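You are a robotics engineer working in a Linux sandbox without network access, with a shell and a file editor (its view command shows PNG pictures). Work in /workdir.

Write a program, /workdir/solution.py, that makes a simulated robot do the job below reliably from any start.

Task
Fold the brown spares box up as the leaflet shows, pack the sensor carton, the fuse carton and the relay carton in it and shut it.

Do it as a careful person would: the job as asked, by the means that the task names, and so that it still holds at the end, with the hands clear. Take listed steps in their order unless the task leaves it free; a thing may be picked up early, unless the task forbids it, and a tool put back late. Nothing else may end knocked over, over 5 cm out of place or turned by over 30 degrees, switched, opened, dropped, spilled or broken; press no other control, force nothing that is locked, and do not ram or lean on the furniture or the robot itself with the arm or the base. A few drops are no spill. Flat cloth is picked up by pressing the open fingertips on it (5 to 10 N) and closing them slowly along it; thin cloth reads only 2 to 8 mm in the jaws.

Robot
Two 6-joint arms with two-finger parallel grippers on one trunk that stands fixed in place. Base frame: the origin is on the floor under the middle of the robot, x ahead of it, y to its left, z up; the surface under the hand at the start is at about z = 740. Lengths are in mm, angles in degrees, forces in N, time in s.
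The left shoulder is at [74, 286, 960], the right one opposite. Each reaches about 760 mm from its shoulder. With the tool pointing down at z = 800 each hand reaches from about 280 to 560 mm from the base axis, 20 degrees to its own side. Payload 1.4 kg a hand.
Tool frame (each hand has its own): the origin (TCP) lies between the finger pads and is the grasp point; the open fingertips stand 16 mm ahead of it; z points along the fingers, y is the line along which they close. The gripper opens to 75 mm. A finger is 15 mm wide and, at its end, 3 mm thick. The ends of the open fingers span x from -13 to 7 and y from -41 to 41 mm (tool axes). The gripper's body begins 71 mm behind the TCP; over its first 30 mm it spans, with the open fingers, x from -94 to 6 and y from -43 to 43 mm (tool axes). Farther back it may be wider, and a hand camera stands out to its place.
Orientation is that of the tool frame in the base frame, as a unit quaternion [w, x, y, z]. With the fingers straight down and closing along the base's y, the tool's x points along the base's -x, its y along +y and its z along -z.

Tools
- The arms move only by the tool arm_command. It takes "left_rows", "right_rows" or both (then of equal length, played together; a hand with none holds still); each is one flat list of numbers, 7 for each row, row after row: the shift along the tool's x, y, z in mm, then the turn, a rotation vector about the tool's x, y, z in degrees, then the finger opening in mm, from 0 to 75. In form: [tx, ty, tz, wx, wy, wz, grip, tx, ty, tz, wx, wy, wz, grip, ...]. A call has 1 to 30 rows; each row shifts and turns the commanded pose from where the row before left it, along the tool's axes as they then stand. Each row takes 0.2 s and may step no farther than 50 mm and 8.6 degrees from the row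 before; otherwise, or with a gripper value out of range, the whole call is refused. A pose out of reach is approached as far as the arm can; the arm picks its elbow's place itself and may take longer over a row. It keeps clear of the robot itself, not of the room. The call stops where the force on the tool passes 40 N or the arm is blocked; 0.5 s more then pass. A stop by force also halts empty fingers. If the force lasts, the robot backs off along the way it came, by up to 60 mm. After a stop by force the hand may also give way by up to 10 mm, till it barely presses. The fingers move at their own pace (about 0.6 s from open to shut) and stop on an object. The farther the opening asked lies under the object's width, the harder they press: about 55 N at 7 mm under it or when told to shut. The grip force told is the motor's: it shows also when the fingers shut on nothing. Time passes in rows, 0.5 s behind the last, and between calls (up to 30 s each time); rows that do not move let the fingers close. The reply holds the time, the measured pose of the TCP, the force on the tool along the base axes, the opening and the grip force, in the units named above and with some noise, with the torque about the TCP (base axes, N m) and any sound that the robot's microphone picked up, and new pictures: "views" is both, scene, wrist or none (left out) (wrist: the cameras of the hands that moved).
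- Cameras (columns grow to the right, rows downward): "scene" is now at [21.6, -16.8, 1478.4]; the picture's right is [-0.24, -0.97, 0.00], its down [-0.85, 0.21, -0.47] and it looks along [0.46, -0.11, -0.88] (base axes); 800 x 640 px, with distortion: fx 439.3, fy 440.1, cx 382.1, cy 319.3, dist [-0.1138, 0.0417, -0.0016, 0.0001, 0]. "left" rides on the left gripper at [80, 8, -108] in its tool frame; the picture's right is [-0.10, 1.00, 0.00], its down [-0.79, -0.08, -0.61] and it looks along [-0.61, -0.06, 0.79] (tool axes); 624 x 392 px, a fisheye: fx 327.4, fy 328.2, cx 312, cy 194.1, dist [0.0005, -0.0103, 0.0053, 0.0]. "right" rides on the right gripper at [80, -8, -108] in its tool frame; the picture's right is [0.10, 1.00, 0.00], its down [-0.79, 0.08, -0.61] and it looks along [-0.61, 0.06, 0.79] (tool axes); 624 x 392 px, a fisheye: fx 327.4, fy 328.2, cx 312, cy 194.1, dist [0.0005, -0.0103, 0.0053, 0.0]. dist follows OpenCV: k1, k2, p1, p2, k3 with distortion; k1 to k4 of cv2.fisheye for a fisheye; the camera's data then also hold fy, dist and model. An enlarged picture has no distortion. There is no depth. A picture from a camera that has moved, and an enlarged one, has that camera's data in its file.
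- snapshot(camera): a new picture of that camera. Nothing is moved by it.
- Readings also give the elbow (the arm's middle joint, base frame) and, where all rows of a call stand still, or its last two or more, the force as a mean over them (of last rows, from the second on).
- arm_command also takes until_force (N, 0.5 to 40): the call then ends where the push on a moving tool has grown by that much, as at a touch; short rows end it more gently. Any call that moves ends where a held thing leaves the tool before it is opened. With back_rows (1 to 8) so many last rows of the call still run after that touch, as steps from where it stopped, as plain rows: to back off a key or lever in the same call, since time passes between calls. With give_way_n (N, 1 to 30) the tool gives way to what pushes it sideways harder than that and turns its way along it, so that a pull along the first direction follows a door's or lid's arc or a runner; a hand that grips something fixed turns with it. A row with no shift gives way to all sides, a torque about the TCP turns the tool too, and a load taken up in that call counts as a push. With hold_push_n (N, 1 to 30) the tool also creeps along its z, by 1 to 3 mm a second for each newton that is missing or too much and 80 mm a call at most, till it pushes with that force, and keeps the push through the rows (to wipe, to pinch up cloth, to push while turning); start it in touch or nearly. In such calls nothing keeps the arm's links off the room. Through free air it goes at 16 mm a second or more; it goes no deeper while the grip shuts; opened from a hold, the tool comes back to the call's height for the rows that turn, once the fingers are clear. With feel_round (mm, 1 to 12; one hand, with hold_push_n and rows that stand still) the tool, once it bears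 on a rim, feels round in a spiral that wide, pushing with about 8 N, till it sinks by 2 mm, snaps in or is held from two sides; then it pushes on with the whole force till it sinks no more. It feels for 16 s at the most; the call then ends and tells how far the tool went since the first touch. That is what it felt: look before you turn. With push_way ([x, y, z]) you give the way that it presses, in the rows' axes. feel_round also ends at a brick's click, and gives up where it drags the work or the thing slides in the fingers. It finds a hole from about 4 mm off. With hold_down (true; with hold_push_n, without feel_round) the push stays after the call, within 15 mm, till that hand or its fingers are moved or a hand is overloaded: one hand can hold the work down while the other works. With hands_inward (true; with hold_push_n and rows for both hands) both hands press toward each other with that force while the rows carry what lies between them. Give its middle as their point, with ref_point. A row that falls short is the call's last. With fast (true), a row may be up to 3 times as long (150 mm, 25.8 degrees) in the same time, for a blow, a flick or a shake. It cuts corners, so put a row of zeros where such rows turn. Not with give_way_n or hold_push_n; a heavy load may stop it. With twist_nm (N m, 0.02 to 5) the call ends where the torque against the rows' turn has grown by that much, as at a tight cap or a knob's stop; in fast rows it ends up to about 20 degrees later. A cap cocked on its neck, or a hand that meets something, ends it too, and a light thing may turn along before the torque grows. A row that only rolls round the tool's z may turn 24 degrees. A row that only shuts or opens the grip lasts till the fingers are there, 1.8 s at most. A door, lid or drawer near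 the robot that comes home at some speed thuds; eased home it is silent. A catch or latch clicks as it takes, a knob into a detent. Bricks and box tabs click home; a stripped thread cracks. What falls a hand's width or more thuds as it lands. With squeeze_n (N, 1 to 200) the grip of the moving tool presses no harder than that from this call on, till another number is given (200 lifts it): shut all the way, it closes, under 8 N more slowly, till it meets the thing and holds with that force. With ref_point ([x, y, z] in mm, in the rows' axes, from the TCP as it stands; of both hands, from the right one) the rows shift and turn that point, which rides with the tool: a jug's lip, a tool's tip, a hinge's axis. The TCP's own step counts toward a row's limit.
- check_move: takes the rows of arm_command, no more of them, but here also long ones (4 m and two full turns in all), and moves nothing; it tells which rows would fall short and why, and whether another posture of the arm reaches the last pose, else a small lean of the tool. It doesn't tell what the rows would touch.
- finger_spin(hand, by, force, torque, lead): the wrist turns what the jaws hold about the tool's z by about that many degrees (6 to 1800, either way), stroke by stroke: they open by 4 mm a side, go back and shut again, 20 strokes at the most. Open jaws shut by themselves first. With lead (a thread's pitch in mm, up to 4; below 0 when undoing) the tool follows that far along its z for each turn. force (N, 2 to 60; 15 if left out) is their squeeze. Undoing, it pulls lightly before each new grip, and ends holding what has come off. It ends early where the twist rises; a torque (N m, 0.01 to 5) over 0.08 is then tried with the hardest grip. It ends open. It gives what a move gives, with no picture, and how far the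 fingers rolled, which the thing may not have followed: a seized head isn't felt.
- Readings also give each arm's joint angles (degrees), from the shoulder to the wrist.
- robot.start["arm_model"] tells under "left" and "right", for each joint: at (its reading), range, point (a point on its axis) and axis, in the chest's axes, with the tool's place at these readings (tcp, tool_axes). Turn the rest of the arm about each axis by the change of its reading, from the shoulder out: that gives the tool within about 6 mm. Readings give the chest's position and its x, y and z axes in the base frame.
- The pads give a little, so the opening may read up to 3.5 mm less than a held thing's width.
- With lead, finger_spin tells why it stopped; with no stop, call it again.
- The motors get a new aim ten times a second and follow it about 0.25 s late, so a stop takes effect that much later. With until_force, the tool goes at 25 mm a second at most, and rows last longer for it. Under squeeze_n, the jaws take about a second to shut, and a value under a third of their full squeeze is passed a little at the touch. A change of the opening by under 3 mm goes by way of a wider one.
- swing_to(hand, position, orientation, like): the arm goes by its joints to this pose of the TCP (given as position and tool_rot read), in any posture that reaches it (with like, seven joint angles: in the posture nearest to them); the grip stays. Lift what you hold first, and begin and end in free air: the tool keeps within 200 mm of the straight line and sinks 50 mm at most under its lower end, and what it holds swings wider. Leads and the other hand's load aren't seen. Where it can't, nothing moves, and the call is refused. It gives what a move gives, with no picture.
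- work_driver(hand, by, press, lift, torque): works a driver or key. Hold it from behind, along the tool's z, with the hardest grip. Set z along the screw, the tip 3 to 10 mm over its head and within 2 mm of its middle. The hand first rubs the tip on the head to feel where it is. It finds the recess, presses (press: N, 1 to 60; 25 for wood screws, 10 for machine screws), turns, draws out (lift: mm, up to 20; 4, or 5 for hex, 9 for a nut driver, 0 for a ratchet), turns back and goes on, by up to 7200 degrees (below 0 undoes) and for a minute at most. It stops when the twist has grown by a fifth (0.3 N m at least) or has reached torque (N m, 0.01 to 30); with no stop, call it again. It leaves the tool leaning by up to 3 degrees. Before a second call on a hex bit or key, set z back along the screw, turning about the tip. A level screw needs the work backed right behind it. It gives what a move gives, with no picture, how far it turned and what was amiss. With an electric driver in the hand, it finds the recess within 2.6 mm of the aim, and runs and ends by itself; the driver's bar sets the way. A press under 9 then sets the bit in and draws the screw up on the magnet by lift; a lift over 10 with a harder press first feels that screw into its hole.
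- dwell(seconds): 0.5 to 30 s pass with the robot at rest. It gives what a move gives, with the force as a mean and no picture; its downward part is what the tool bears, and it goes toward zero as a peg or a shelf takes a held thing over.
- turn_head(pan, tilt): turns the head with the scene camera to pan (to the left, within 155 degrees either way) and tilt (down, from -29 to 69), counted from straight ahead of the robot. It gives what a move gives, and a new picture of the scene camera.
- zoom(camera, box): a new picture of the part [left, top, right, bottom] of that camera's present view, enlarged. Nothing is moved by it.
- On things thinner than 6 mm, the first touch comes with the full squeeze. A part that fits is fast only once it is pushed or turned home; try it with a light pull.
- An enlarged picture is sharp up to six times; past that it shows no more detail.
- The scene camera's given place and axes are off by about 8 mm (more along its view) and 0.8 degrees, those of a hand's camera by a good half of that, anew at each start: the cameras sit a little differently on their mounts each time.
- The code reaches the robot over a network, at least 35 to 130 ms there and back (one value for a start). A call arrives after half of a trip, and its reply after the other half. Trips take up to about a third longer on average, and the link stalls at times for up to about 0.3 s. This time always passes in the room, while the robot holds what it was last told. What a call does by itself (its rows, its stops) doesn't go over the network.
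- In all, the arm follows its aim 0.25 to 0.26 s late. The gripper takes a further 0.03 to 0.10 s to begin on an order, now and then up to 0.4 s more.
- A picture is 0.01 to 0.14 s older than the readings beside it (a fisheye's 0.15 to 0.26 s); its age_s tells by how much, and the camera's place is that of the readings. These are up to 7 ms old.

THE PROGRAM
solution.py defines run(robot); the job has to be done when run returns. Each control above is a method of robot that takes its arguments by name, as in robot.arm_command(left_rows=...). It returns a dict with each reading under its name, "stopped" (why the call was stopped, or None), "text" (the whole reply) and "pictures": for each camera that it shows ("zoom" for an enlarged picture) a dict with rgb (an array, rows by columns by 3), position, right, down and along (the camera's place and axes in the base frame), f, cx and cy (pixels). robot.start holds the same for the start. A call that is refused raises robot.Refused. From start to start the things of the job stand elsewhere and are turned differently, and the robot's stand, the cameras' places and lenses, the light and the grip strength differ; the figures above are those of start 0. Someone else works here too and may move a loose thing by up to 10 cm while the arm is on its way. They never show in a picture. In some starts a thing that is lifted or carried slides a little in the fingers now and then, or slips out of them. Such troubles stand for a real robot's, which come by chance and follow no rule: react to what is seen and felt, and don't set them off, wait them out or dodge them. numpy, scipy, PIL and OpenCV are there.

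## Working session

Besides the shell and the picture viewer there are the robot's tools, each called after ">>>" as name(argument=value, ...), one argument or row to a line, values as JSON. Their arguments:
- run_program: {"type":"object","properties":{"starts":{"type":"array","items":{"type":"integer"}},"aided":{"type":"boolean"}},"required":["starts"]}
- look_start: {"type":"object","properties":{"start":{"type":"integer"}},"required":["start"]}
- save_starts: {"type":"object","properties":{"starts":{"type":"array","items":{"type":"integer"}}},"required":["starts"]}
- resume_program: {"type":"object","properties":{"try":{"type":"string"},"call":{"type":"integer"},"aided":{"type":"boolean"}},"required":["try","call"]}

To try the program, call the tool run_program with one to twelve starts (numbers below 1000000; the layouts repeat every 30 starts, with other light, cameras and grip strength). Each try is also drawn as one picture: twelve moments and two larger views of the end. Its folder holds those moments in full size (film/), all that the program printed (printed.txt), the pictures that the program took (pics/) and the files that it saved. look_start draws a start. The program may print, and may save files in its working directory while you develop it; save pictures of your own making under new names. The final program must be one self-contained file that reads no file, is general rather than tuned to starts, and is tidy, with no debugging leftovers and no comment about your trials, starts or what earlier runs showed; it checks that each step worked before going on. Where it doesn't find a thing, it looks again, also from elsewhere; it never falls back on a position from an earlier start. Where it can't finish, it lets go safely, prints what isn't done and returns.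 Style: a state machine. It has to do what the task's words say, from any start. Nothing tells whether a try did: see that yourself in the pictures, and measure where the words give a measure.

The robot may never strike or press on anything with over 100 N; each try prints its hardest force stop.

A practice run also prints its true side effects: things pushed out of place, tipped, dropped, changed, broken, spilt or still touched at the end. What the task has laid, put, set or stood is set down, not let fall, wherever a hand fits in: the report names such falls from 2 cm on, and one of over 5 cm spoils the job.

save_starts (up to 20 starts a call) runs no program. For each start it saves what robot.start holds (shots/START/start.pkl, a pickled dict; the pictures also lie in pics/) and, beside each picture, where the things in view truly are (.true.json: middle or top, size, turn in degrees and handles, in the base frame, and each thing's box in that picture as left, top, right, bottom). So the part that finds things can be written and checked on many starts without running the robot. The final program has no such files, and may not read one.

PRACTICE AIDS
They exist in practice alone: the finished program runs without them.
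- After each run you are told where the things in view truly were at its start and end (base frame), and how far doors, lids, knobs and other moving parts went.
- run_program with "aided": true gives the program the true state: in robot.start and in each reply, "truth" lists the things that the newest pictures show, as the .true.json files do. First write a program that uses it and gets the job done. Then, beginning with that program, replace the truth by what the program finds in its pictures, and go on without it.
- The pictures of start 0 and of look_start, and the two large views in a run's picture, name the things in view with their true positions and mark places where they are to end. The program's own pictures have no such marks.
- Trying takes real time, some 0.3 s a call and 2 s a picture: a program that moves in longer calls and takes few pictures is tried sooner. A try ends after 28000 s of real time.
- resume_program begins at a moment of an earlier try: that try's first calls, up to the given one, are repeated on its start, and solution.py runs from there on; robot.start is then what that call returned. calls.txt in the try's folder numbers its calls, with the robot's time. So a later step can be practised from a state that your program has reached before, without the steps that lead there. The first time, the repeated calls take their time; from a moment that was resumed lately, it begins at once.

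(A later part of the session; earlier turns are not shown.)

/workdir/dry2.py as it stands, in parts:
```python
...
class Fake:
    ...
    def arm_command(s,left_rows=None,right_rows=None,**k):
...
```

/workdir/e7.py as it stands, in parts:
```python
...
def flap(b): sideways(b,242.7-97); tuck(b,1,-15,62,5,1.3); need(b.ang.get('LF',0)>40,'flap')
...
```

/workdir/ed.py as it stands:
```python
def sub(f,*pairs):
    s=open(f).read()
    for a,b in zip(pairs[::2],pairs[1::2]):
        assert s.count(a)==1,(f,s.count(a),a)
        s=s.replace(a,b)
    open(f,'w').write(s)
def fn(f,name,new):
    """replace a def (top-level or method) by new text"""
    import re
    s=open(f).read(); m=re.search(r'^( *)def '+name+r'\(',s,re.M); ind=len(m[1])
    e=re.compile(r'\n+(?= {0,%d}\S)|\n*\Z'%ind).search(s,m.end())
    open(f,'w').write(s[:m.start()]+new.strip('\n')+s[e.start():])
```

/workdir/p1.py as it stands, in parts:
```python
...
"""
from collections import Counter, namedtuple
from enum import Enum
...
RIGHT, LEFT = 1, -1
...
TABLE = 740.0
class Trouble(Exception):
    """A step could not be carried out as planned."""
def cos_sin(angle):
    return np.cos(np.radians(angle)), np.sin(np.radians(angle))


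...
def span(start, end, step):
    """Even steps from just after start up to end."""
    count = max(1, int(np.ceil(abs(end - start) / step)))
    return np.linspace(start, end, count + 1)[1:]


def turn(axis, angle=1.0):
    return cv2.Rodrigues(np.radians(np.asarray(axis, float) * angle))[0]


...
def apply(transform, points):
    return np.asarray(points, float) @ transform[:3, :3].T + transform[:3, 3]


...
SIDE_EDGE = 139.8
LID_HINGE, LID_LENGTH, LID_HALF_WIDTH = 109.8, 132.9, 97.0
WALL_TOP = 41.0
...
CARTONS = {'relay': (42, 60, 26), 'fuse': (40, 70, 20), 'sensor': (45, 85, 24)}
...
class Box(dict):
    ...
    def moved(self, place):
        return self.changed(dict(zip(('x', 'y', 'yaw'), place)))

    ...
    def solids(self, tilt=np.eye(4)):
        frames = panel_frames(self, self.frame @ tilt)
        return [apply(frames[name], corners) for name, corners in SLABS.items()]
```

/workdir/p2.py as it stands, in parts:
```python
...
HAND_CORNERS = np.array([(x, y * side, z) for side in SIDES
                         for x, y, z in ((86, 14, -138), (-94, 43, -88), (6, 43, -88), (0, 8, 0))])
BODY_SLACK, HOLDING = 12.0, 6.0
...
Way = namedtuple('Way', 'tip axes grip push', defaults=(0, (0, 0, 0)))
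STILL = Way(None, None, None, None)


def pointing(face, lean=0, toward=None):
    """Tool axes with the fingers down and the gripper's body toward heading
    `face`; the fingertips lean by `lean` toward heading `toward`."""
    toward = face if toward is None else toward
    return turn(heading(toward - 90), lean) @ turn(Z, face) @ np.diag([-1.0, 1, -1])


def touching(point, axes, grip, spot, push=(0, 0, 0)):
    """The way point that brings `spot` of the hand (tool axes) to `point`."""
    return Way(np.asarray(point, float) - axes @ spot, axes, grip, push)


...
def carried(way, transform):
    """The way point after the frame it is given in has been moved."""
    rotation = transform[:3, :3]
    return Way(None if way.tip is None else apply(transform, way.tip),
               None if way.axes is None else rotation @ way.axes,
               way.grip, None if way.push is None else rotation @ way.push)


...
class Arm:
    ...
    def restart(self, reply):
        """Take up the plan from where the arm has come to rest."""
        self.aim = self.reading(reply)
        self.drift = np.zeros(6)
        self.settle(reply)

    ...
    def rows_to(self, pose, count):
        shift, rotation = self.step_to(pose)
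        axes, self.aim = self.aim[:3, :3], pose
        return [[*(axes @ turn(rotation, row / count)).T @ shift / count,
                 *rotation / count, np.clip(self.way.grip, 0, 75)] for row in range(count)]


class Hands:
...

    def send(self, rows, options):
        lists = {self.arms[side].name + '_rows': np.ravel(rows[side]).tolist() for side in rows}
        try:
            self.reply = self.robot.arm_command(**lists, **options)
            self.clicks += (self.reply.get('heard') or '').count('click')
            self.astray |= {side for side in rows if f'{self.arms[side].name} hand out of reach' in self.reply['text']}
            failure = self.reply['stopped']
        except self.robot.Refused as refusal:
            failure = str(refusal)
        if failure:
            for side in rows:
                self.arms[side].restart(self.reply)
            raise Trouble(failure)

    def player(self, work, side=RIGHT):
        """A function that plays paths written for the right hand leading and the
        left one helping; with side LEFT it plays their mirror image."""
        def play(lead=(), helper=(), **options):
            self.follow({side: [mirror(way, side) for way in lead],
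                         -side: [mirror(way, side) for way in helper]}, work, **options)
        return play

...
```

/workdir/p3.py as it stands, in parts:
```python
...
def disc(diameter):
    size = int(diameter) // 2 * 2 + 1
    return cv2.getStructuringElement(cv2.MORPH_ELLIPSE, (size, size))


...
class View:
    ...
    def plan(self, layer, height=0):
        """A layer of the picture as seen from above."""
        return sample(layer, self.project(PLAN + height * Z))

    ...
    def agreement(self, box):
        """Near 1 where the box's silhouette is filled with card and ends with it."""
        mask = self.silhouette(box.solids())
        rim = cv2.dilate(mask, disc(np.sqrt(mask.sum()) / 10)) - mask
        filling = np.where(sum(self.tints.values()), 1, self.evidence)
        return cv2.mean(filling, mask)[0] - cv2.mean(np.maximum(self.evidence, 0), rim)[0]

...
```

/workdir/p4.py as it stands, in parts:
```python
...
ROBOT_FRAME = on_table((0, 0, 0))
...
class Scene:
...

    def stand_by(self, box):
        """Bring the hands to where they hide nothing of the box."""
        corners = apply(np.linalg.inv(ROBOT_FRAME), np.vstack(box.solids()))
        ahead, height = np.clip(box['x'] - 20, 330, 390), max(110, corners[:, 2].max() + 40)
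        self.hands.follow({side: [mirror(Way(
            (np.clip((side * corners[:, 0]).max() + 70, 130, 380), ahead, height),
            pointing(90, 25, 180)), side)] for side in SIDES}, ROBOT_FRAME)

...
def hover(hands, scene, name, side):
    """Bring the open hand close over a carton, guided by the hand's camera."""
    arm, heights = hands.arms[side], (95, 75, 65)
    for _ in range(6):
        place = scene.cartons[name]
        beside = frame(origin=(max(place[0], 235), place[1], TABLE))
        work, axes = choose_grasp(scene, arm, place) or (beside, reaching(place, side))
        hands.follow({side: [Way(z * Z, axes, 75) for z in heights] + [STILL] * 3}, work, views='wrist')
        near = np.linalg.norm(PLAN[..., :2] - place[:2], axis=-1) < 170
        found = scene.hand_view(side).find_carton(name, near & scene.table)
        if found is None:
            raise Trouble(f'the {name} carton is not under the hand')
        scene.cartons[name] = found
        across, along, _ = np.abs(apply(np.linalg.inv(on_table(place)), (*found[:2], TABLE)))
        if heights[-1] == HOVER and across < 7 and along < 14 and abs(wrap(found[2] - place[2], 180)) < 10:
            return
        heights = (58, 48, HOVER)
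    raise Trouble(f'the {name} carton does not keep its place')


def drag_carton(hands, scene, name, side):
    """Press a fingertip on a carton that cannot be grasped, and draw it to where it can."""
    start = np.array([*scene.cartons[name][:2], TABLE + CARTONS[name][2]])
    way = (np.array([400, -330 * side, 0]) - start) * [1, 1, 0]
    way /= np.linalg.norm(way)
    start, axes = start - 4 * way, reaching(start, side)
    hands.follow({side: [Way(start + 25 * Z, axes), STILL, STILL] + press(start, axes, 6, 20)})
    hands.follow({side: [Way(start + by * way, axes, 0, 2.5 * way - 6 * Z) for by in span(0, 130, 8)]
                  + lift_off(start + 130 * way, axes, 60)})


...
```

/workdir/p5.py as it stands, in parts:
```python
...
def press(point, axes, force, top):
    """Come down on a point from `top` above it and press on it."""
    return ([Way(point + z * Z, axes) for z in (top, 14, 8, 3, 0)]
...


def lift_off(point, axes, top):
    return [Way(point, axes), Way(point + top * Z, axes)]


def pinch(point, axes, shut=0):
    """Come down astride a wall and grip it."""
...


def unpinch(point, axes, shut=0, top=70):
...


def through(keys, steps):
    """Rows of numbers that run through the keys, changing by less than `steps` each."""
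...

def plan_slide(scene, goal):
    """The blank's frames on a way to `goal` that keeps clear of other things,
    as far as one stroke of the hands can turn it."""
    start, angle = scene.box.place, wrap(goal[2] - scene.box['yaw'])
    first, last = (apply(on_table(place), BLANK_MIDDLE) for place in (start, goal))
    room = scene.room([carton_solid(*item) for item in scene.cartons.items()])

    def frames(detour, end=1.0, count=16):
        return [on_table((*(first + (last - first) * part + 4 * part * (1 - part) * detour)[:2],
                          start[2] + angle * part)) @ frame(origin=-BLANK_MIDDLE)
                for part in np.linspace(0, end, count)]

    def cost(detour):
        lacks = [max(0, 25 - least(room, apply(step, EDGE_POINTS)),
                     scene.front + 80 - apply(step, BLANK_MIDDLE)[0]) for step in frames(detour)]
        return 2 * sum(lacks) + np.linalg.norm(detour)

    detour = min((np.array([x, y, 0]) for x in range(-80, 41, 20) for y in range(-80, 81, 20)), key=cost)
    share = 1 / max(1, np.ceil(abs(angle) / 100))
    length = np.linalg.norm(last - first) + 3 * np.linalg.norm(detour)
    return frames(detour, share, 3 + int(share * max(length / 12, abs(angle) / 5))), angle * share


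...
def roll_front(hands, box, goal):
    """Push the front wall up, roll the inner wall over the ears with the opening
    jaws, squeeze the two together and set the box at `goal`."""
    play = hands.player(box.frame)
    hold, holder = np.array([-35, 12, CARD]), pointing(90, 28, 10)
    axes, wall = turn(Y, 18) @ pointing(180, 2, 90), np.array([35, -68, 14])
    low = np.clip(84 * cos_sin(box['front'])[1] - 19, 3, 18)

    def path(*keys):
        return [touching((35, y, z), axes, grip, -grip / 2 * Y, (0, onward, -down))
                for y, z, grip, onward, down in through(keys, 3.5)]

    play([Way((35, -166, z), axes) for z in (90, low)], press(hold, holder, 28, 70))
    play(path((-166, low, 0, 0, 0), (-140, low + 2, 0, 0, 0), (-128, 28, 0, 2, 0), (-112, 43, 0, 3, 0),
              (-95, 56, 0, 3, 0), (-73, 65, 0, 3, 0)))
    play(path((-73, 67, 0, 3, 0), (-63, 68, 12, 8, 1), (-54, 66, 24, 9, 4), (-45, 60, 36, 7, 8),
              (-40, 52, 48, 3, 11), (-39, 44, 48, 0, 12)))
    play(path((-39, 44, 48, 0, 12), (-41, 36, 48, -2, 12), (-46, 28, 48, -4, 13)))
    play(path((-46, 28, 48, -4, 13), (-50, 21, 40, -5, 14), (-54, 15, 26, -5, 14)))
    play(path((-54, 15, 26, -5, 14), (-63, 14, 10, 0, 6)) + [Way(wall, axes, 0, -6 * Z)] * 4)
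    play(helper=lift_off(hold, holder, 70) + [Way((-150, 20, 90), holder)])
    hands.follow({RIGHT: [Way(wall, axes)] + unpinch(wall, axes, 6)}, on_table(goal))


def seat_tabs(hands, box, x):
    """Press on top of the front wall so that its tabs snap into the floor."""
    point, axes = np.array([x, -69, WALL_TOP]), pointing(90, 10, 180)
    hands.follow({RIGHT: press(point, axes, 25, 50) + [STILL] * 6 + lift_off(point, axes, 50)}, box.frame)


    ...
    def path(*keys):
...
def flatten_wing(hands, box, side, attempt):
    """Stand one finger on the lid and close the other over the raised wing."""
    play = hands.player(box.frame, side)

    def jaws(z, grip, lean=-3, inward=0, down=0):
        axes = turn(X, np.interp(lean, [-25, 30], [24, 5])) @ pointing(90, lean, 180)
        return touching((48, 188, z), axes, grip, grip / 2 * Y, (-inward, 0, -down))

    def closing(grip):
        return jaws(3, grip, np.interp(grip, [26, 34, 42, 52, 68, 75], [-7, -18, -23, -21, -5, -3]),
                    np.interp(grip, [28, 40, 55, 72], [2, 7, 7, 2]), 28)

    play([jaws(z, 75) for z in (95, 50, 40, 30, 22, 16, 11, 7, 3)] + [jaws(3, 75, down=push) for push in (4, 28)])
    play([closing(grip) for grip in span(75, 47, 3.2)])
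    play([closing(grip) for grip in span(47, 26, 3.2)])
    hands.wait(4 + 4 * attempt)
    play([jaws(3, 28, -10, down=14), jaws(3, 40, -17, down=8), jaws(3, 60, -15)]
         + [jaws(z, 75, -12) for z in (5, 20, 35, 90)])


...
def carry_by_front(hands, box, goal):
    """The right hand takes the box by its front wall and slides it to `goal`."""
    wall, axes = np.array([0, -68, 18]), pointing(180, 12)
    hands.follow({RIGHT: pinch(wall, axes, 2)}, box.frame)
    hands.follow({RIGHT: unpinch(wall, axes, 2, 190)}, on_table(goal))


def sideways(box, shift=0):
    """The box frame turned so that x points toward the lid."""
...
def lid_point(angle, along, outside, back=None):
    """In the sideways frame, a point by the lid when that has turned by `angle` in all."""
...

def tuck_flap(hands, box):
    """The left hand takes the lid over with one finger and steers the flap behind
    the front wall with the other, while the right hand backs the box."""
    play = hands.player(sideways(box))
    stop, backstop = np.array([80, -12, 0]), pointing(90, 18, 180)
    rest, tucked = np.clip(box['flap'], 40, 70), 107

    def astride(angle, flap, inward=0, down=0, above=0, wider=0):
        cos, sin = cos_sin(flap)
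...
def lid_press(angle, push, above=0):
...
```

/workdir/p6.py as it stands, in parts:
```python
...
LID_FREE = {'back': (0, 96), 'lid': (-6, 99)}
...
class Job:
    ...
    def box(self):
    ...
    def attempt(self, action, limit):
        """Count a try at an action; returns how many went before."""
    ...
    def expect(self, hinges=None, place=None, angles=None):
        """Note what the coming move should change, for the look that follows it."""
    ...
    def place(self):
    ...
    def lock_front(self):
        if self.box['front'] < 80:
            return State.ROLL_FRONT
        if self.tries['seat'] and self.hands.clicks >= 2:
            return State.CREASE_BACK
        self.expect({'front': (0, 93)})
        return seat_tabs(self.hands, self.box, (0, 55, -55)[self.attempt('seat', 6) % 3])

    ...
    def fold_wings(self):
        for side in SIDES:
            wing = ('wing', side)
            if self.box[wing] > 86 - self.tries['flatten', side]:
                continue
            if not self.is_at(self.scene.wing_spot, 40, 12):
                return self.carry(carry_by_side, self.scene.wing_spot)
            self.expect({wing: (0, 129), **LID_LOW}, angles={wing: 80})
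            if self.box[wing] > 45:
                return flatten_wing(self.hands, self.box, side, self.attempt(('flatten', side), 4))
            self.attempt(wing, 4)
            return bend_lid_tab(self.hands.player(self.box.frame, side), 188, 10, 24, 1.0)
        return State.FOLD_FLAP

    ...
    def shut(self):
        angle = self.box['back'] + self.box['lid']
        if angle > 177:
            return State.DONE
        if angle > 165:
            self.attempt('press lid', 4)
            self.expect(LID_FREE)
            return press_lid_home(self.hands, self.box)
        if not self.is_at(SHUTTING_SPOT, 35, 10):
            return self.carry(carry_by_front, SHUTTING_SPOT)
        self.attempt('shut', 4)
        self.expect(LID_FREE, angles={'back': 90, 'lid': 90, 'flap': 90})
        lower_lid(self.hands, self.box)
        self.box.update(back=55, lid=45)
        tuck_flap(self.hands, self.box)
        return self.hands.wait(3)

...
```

```bash
cd /workdir && sed -n 106,122p e7.py | cut -c1-250; for r in 062 063 066; do grep -A22 "== wing_r" runs/${r}_start9/printed.txt | grep -E "LW=" | cut -c1-60 | tr -s ' ' | tr '\n' ';'; echo; done
```

```text
    H=rot('x',pitch/2)@ori(90,44,0); P=np.array([PX,Y-8,3.])
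    def R(l): return rot('x',np.interp(l,[-25,30],[pitch,5]))@ori(90,l,180)
    def path(*K):
        K=np.array(K,float); return [([x,Y,z],R(l),0,[fx*k,0,fz*k]) for p,q in zip(K,K[1:]) for x,z,l,fx,fz in np.linspace(p,q,int(np.abs((q-p)*[1,1,.5,3,2]).max()/3)+2)[1:]]
    go(b,s,[([150,Y,70],R(52),0),([150,Y,20],R(52),0)]+[([x,Y,9],R(52),0) for x in span(150,112,8)]+[([111,Y,z],R(52),0) for z in (6,3,0)]+[([111,Y,0],R(52),0,[-2,0,-3])],[(P+[0,0,90],H,0),(P+[0,0,60],H,0)],tag=None)
    go(b,s,None,[(P+[0,0,z-3],H,0,[0,0,-f]) for z,f in ((45,0),(36,0),(28,0),(22,2),(16,5),(10,8),(6,11),(3,14),(3,18),(3,22),(3,28))],tag=None)
    go(b,s,path((111,0,52,-2,-3),(113,7,52,-5,4),(111,15,50,-8,5),(106,17,42,-10,3)),[(P,H,0,[u*(k-1)*12,0,-28]) for u in span(0,1,.08)],tag='60',views='wrist')
    go(b,s,path((106,17,42,-10,3),(100,9,12,-11,0))+[STILL]*4,tag='90',views='wrist')
    def J(z,g,l=-3,F=(0,0)): return at([48,Y,z],R(l),g,(0,g/2,0),[F[0],0,F[1]])
    go(b,s,[([104,Y,10],R(12),0,[-5,0,0]),([135,Y,15],R(12),0),([140,Y,90],R(12),0)],tag=None)
    go(b,s,None,[(P+[0,0,z],H,0) for z in (0,12,27,90)]+[([-130,Y-30,100],H,0)],tag=None)
    if k>1: return look(b)
    go(b,s,[J(85,75),J(50,75)]+[J(z,75) for z in (40,30,22,16,11,7,3)]+[J(3,75,F=(0,-4)),J(3,75,F=(0,-28))],tag='strad',views='wrist')
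    def K(g): return J(3,g,np.interp(g,[26,34,42,52,68,75],[-7,-18,-23,-21,-5,-3]),(np.interp(g,[28,40,55,72],[-2,-7,-7,-2]),-28))
    go(b,s,[K(g) for g in span(75,47,3.2)],tag='close',views='wrist')
    go(b,s,[K(g) for g in span(47,26,3.2)],tag='flat',views='wrist')
    b.r.dwell(seconds=3); go(b,s,[STILL],tag='held',views='wrist')
 BW=14 IW=91 LBE=92 LLW=2 LS=90 RBE=85 RLW=126 RS=91 W; BW=14 IW=91 LBE=92 LLW=2 LS=90 RBE=85 RLW=66 RS=91 WT; BW=14 IW=91 LBE=92 LLW=2 LS=90 RBE=85 RLW=153 RS=91 W; BW=14 IW=91 LBE=92 LLW=2 LS=90 RBE=85 RLW=171 RS=91 W; BW=14 IW=91 LBE=92 LLW=2 LS=90 RBE=85 RLW=99 RS=91 WT; BW=13 FW=89 LBE=92 LLW=167 LS=90 RBE=85 RLW=99 RS=91 ; BW=13 FW=89 LBE=92 LLW=90 LS=90 RBE=85 RLW=99 RS=91 W; BW=13 FW=89 LBE=92 LLW=137 LS=90 RBE=85 RLW=99 RS=91 ; BW=13 FW=89 LBE=92 LLW=153 LS=90 RBE=85 RLW=99 RS=91 ; BW=14 IW=91 LBE=92 LLW=90 LS=90 RBE=85 RLW=99 RS=91 W; BW=14 FW=89 IW=92 LBE=92 LLW=90 LS=90 RBE=85 RS=91 WT;
```

```bash
cd /workdir && python - <<'E'
from ed import *
sub('p1.py','from collections','import re\nfrom collections')
sub('p2.py','''        return [[*(axes @ turn(rotation, row / count)).T @ shift / count,
                 *rotation / count, np.clip(self.way.grip, 0, 75)] for row in range(count)]
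''','''        return [Row([*(axes @ turn(rotation, row / count)).T @ shift / count,
                     *rotation / count, np.clip(self.way.grip, 0, 75)], self.way) for row in range(count)]
''','''STILL = Way(None, None, None, None)
''','''STILL = Way(None, None, None, None)
Row = namedtuple('Row', 'numbers way')
''')
fn('p2.py','follow','''
    def follow(self, paths, work=np.eye(4), persist=True, **options):
        """Play each hand's way points, given in the frame `work`, side by side. A jolt
        may stop a hand that is pressing on purpose; the rest is then tried once more."""
        paths = {side: [carried(way, work) for way in path] for side, path in paths.items() if path}
        paths = {**{side: [STILL] for side, arm in self.arms.items() if arm.way.push.any()}, **paths}
        before = {side: dict(vars(self.arms[side])) for side in paths}
        try:
            rows = self.plan(paths)
        except Trouble:
            for side in paths:
                vars(self.arms[side]).update(before[side])
            raise
        total = max(map(len, rows.values()))
        for first in range(0, total, self.ROWS_PER_CALL):
            last = first + self.ROWS_PER_CALL
            stop = self.send({side: rows[side][first:last] for side in rows}, options if last >= total else {})
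            if not stop:
                continue
            jolt = re.search(r'row (\\d+).*the force', stop)
            if persist and jolt:
                rest = {side: [row.way for row in rows[side][first + int(jolt[1]) - 1:]] for side in rows}
                if any(np.linalg.norm(path[0].push) > 8 for path in rest.values() if path):
                    return self.follow(rest, persist=False, **options)
            raise Trouble(stop)
        if self.astray:
            raise Trouble('a hand fell short of its way')
        return None
''')
fn('p2.py','send','''
    def send(self, rows, options):
        """Play these rows; returns why they were stopped, if they were."""
        lists = {self.arms[side].name + '_rows': np.ravel([row.numbers for row in rows[side]]).tolist()
                 for side in rows}
        try:
            self.reply = self.robot.arm_command(**lists, **options)
        except self.robot.Refused as refusal:
            self.astray.update(rows)
            stop = str(refusal)
        else:
            self.clicks += (self.reply.get('heard') or '').count('click')
            self.astray.update(side for side in rows
                               if f'{self.arms[side].name} hand out of reach' in self.reply['text'])
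            stop = self.reply['stopped']
        for side, arm in self.arms.items():
            if stop and (side in rows or arm.name in stop):
                arm.restart(self.reply)
        return stop
''')
sub('p2.py','(0, 8, 0)','(0, 24, 0)')
sub('p3.py',"filling = np.where(sum(self.tints.values()), 1, self.evidence)","cartons = cv2.dilate(np.uint8(sum(self.tints.values())), disc(np.sqrt(mask.sum()) / 12))\n        filling = np.where(cartons, 1, self.evidence)")
sub('p4.py','max(place[0], 235)','max(place[0] - 35, 235)','''    start = np.array([*scene.cartons[name][:2], TABLE + CARTONS[name][2]])
''','''    x, y, _ = scene.cartons[name]
    start = np.array([max(x, 218), y, TABLE + CARTONS[name][2]])
''')
sub('p5.py','share = 1 / max(1, np.ceil(abs(angle) / 100))','share = 1 / max(1, abs(angle) / 100)',
 'touching((48, 188, z)','touching((51, 188, z)','span(47, 26, 3.2)','span(47, 24, 3.2)',
 '''press(hold, holder, 28, 70))
    play(path((-166''','''press(hold, holder, 22, 70))
    play(path((-166''',
 '''(-46, 28, 48, -4, 13)))
    play(path((-46''','''(-46, 28, 48, -4, 13)),
         [Way(hold, holder, 0, -push * Z) for push in (19, 15)])
    play(path((-46''')
fn('p5.py','seat_tabs','''
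def seat_tabs(hands, box, attempt):
    """Press on top of the front wall so that its tabs snap into the floor; if
    that has failed, first squeeze the inner wall into line."""
    x = (0, 0, 50, -50)[attempt % 4]
    if attempt:
        wall, axes = np.array([x, -68, 10]), pointing(180, 12)
        hands.follow({RIGHT: pinch(wall, axes) + [STILL] * 4 + unpinch(wall, axes, 6)}, box.frame)
    point, axes = np.array([x, -69, WALL_TOP]), pointing(90, 10, 180)
    hands.follow({RIGHT: press(point, axes, 25, 50) + [STILL] * 6 + lift_off(point, axes, 50)}, box.frame)
''')
fn('p5.py','tuck_flap','''
def tuck_flap(hands, box, attempt):
    """The left hand takes the lid over with one finger and steers the flap behind
    the front wall with the other, while the right hand backs the box."""
    play = hands.player(sideways(box))
    stop, backstop = np.array([74, -6, 0]), pointing(90, 18, 180)
    rest, tucked, force = np.clip(box['flap'], 25, 65), TUCK['lf'] + 3 * attempt, TUCK['f'] + attempt

    def astride(angle, flap, reach=40, inward=0, down=3, above=0, wider=0):
        """One fingertip on the lid, the other `reach` down the outside of the flap."""
        (cos, sin), lever = cos_sin(flap), min(reach, FLAP_LENGTH)
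        on_lid = lid_point(angle, 100, 2)
        gap = on_lid - lid_point(angle, LID_LENGTH + lever * cos + 1.5 * sin, 1.5 * cos - lever * sin)
        overhang = np.arcsin((reach - lever) / np.linalg.norm(gap))
        grip = np.linalg.norm(gap) * np.cos(overhang) + wider
        axes = pointing(90, np.degrees(np.arctan2(gap[2], gap[0]) + overhang), 0)
        return touching(on_lid + above * Z, axes, grip, -grip / 2 * Y, (inward, 0, -down))

    def steer(*keys):
        rows = through(keys, [1, 4, 1.5, 1.5, 2])
        play([Way(stop, backstop, 0, (-row[3], 0, -20)) for row in rows], [astride(*row) for row in rows])

    play(helper=[Way((-82, 0, 2), None), Way((-125, 0, 40), None), Way((-115, 0, 115), pointing(90, 15, 0))]
         + [astride(157, rest, 40, 0, down, above, 14) for above, down in ((40, 0), (15, 0), (7, 1), (0, 2))])
    play([Way((45, 0, 85), None)]
         + [Way(stop + (x, 0, z), backstop) for x, z in ((30, 70), (24, 20), (16, 6), (8, 5), (0, 4), (0, 0))]
         + [Way(stop, backstop, 0, -20 * Z)],
         [STILL] * 4 + [astride(157, rest, 40, 0, 2, 0, wider) for wider in (10, 5, 0)])
    steer((157, rest, 40, 0, 2), (157, 75, 38, 0.8 * force, 3), (158, tucked - 6, 35, force, 3))
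    steer((158, tucked - 6, 35, force, 3), (161, tucked, 21, 1.35 * force, 4))
    steer((161, tucked, 21, 1.35 * force, 4), (171, tucked, 21, 1.35 * force, 5))
    steer((171, tucked, 21, 1.35 * force, 5), (174, 94, 14, 0.6 * force, 7), (174, 70, 14, 0, 8))
    play(helper=[lid_press(angle, push) for angle, push in ((174, 8), (177, 10), (180, 12))] + [STILL] * 2)
    play([Way(stop + (x, 0, z), backstop) for x, z in ((0, 0), (8, 4), (40, 60))])
    play(helper=[lid_press(180, 0, above) for above in (0, 10, 30, 60)])


TUCK = {'lf': 105, 'f': 11}
''')
sub('p1.py','LID_HINGE, LID_LENGTH, LID_HALF_WIDTH = 109.8, 132.9, 97.0','LID_HINGE, LID_LENGTH, LID_HALF_WIDTH, FLAP_LENGTH = 109.8, 132.9, 97.0, 30.3')
sub('p6.py',"(0, 55, -55)[self.attempt('seat', 6) % 3]","self.attempt('seat', 6)",'self.box[wing] > 45','self.box[wing] > 36',
 """        self.attempt('shut', 4)
        self.expect(LID_FREE, angles""","""        attempt = self.attempt('shut', 4)
        self.expect({**LID_FREE, 'flap': (10, 90)}, angles""","tuck_flap(self.hands, self.box)","tuck_flap(self.hands, self.box, attempt)")
sub('p4.py','''    def stand_by(self, box):
        """Bring the hands to where they hide nothing of the box."""
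        corners = apply(np.linalg.inv(ROBOT_FRAME), np.vstack(box.solids()))
        ahead, height = np.clip(box['x'] - 20, 330, 390), max(110, corners[:, 2].max() + 40)
''','''    def stand_by(self, box):
        """Bring the hands to where they hide nothing of the box, and above all of it."""
        corners = apply(np.linalg.inv(ROBOT_FRAME), np.vstack(box.solids() + self.box.moved(box.place).solids()))
        ahead, height = np.clip(box['x'] - 20, 330, 390), max(110, corners[:, 2].max() + 40)
''')
sub('p5.py','''    hands.follow({RIGHT: pinch(wall, axes, 2)}, box.frame)''','''    hands.follow({RIGHT: [Way(wall + 190 * Z, axes, 40)] + pinch(wall, axes, 2)}, box.frame)''')
E
./mk.sh dev; python dry2.py x 14 3 14 10; python dry2.py full 4 9 | tail -4
echo '{"stop":[],"tmax":725,"resume":"/workdir/runs/071_start32/ck_218.pkl","watch":{},"ck":0}' > cfg.json
```

```text
# 3   t8 hover xmin 171
   t11 move_carton xmin 171
   t12 move_carton xmin 171
 f[ 215 -248  -11]>[ 360 -350] r[ 275 -179   -7]>[ 480 -350] s[398 265  57]>[360 330] t 70.4
# 14 PULL s[210 111  67]>[285 197] PULL f[ 212 -181  -63]>[ 302 -252] s[285 197  67]>[360 330] f[ 302 -252  -63]>[ 440 -350] r[ 322 -339   40]>[ 340 -425] t 110.4
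# 10 s[363 292  40]>[360 330] r[ 591 -241   69]>[ 360 -350] PULL f[ 691 -123   74]>[ 597 -189] f[ 597 -189   74]>[ 480 -350] t 110.4LOCK_FRONT 286.6; CREASE_BACK 295.6;    t349 crease_wall xmin 169 lean right 8
   t351 stand_by xmin 166
FOLD_WINGS 351.0; FOLD_FLAP 430.4;    t435 carry_by_side xmin 175
RAISE_BACK 467.2; PACK 489.6;  s[440 360 -23]>[385  57] f[ 480 -350    0]>[385  -2] r[ 360 -350    0]>[385 -59]SHUT 562.2; DONE 625.2;  t 625.2
```

```bash
cd /workdir && cat cfg.json && wc -l p*.py dev.py
```

```text
{"stop":[],"tmax":725,"resume":"/workdir/runs/071_start32/ck_218.pkl","watch":{},"ck":0}
  189 p1.py
  305 p2.py
  337 p3.py
  279 p4.py
  399 p5.py
  286 p6.py
   69 dev.py
 1864 total
```

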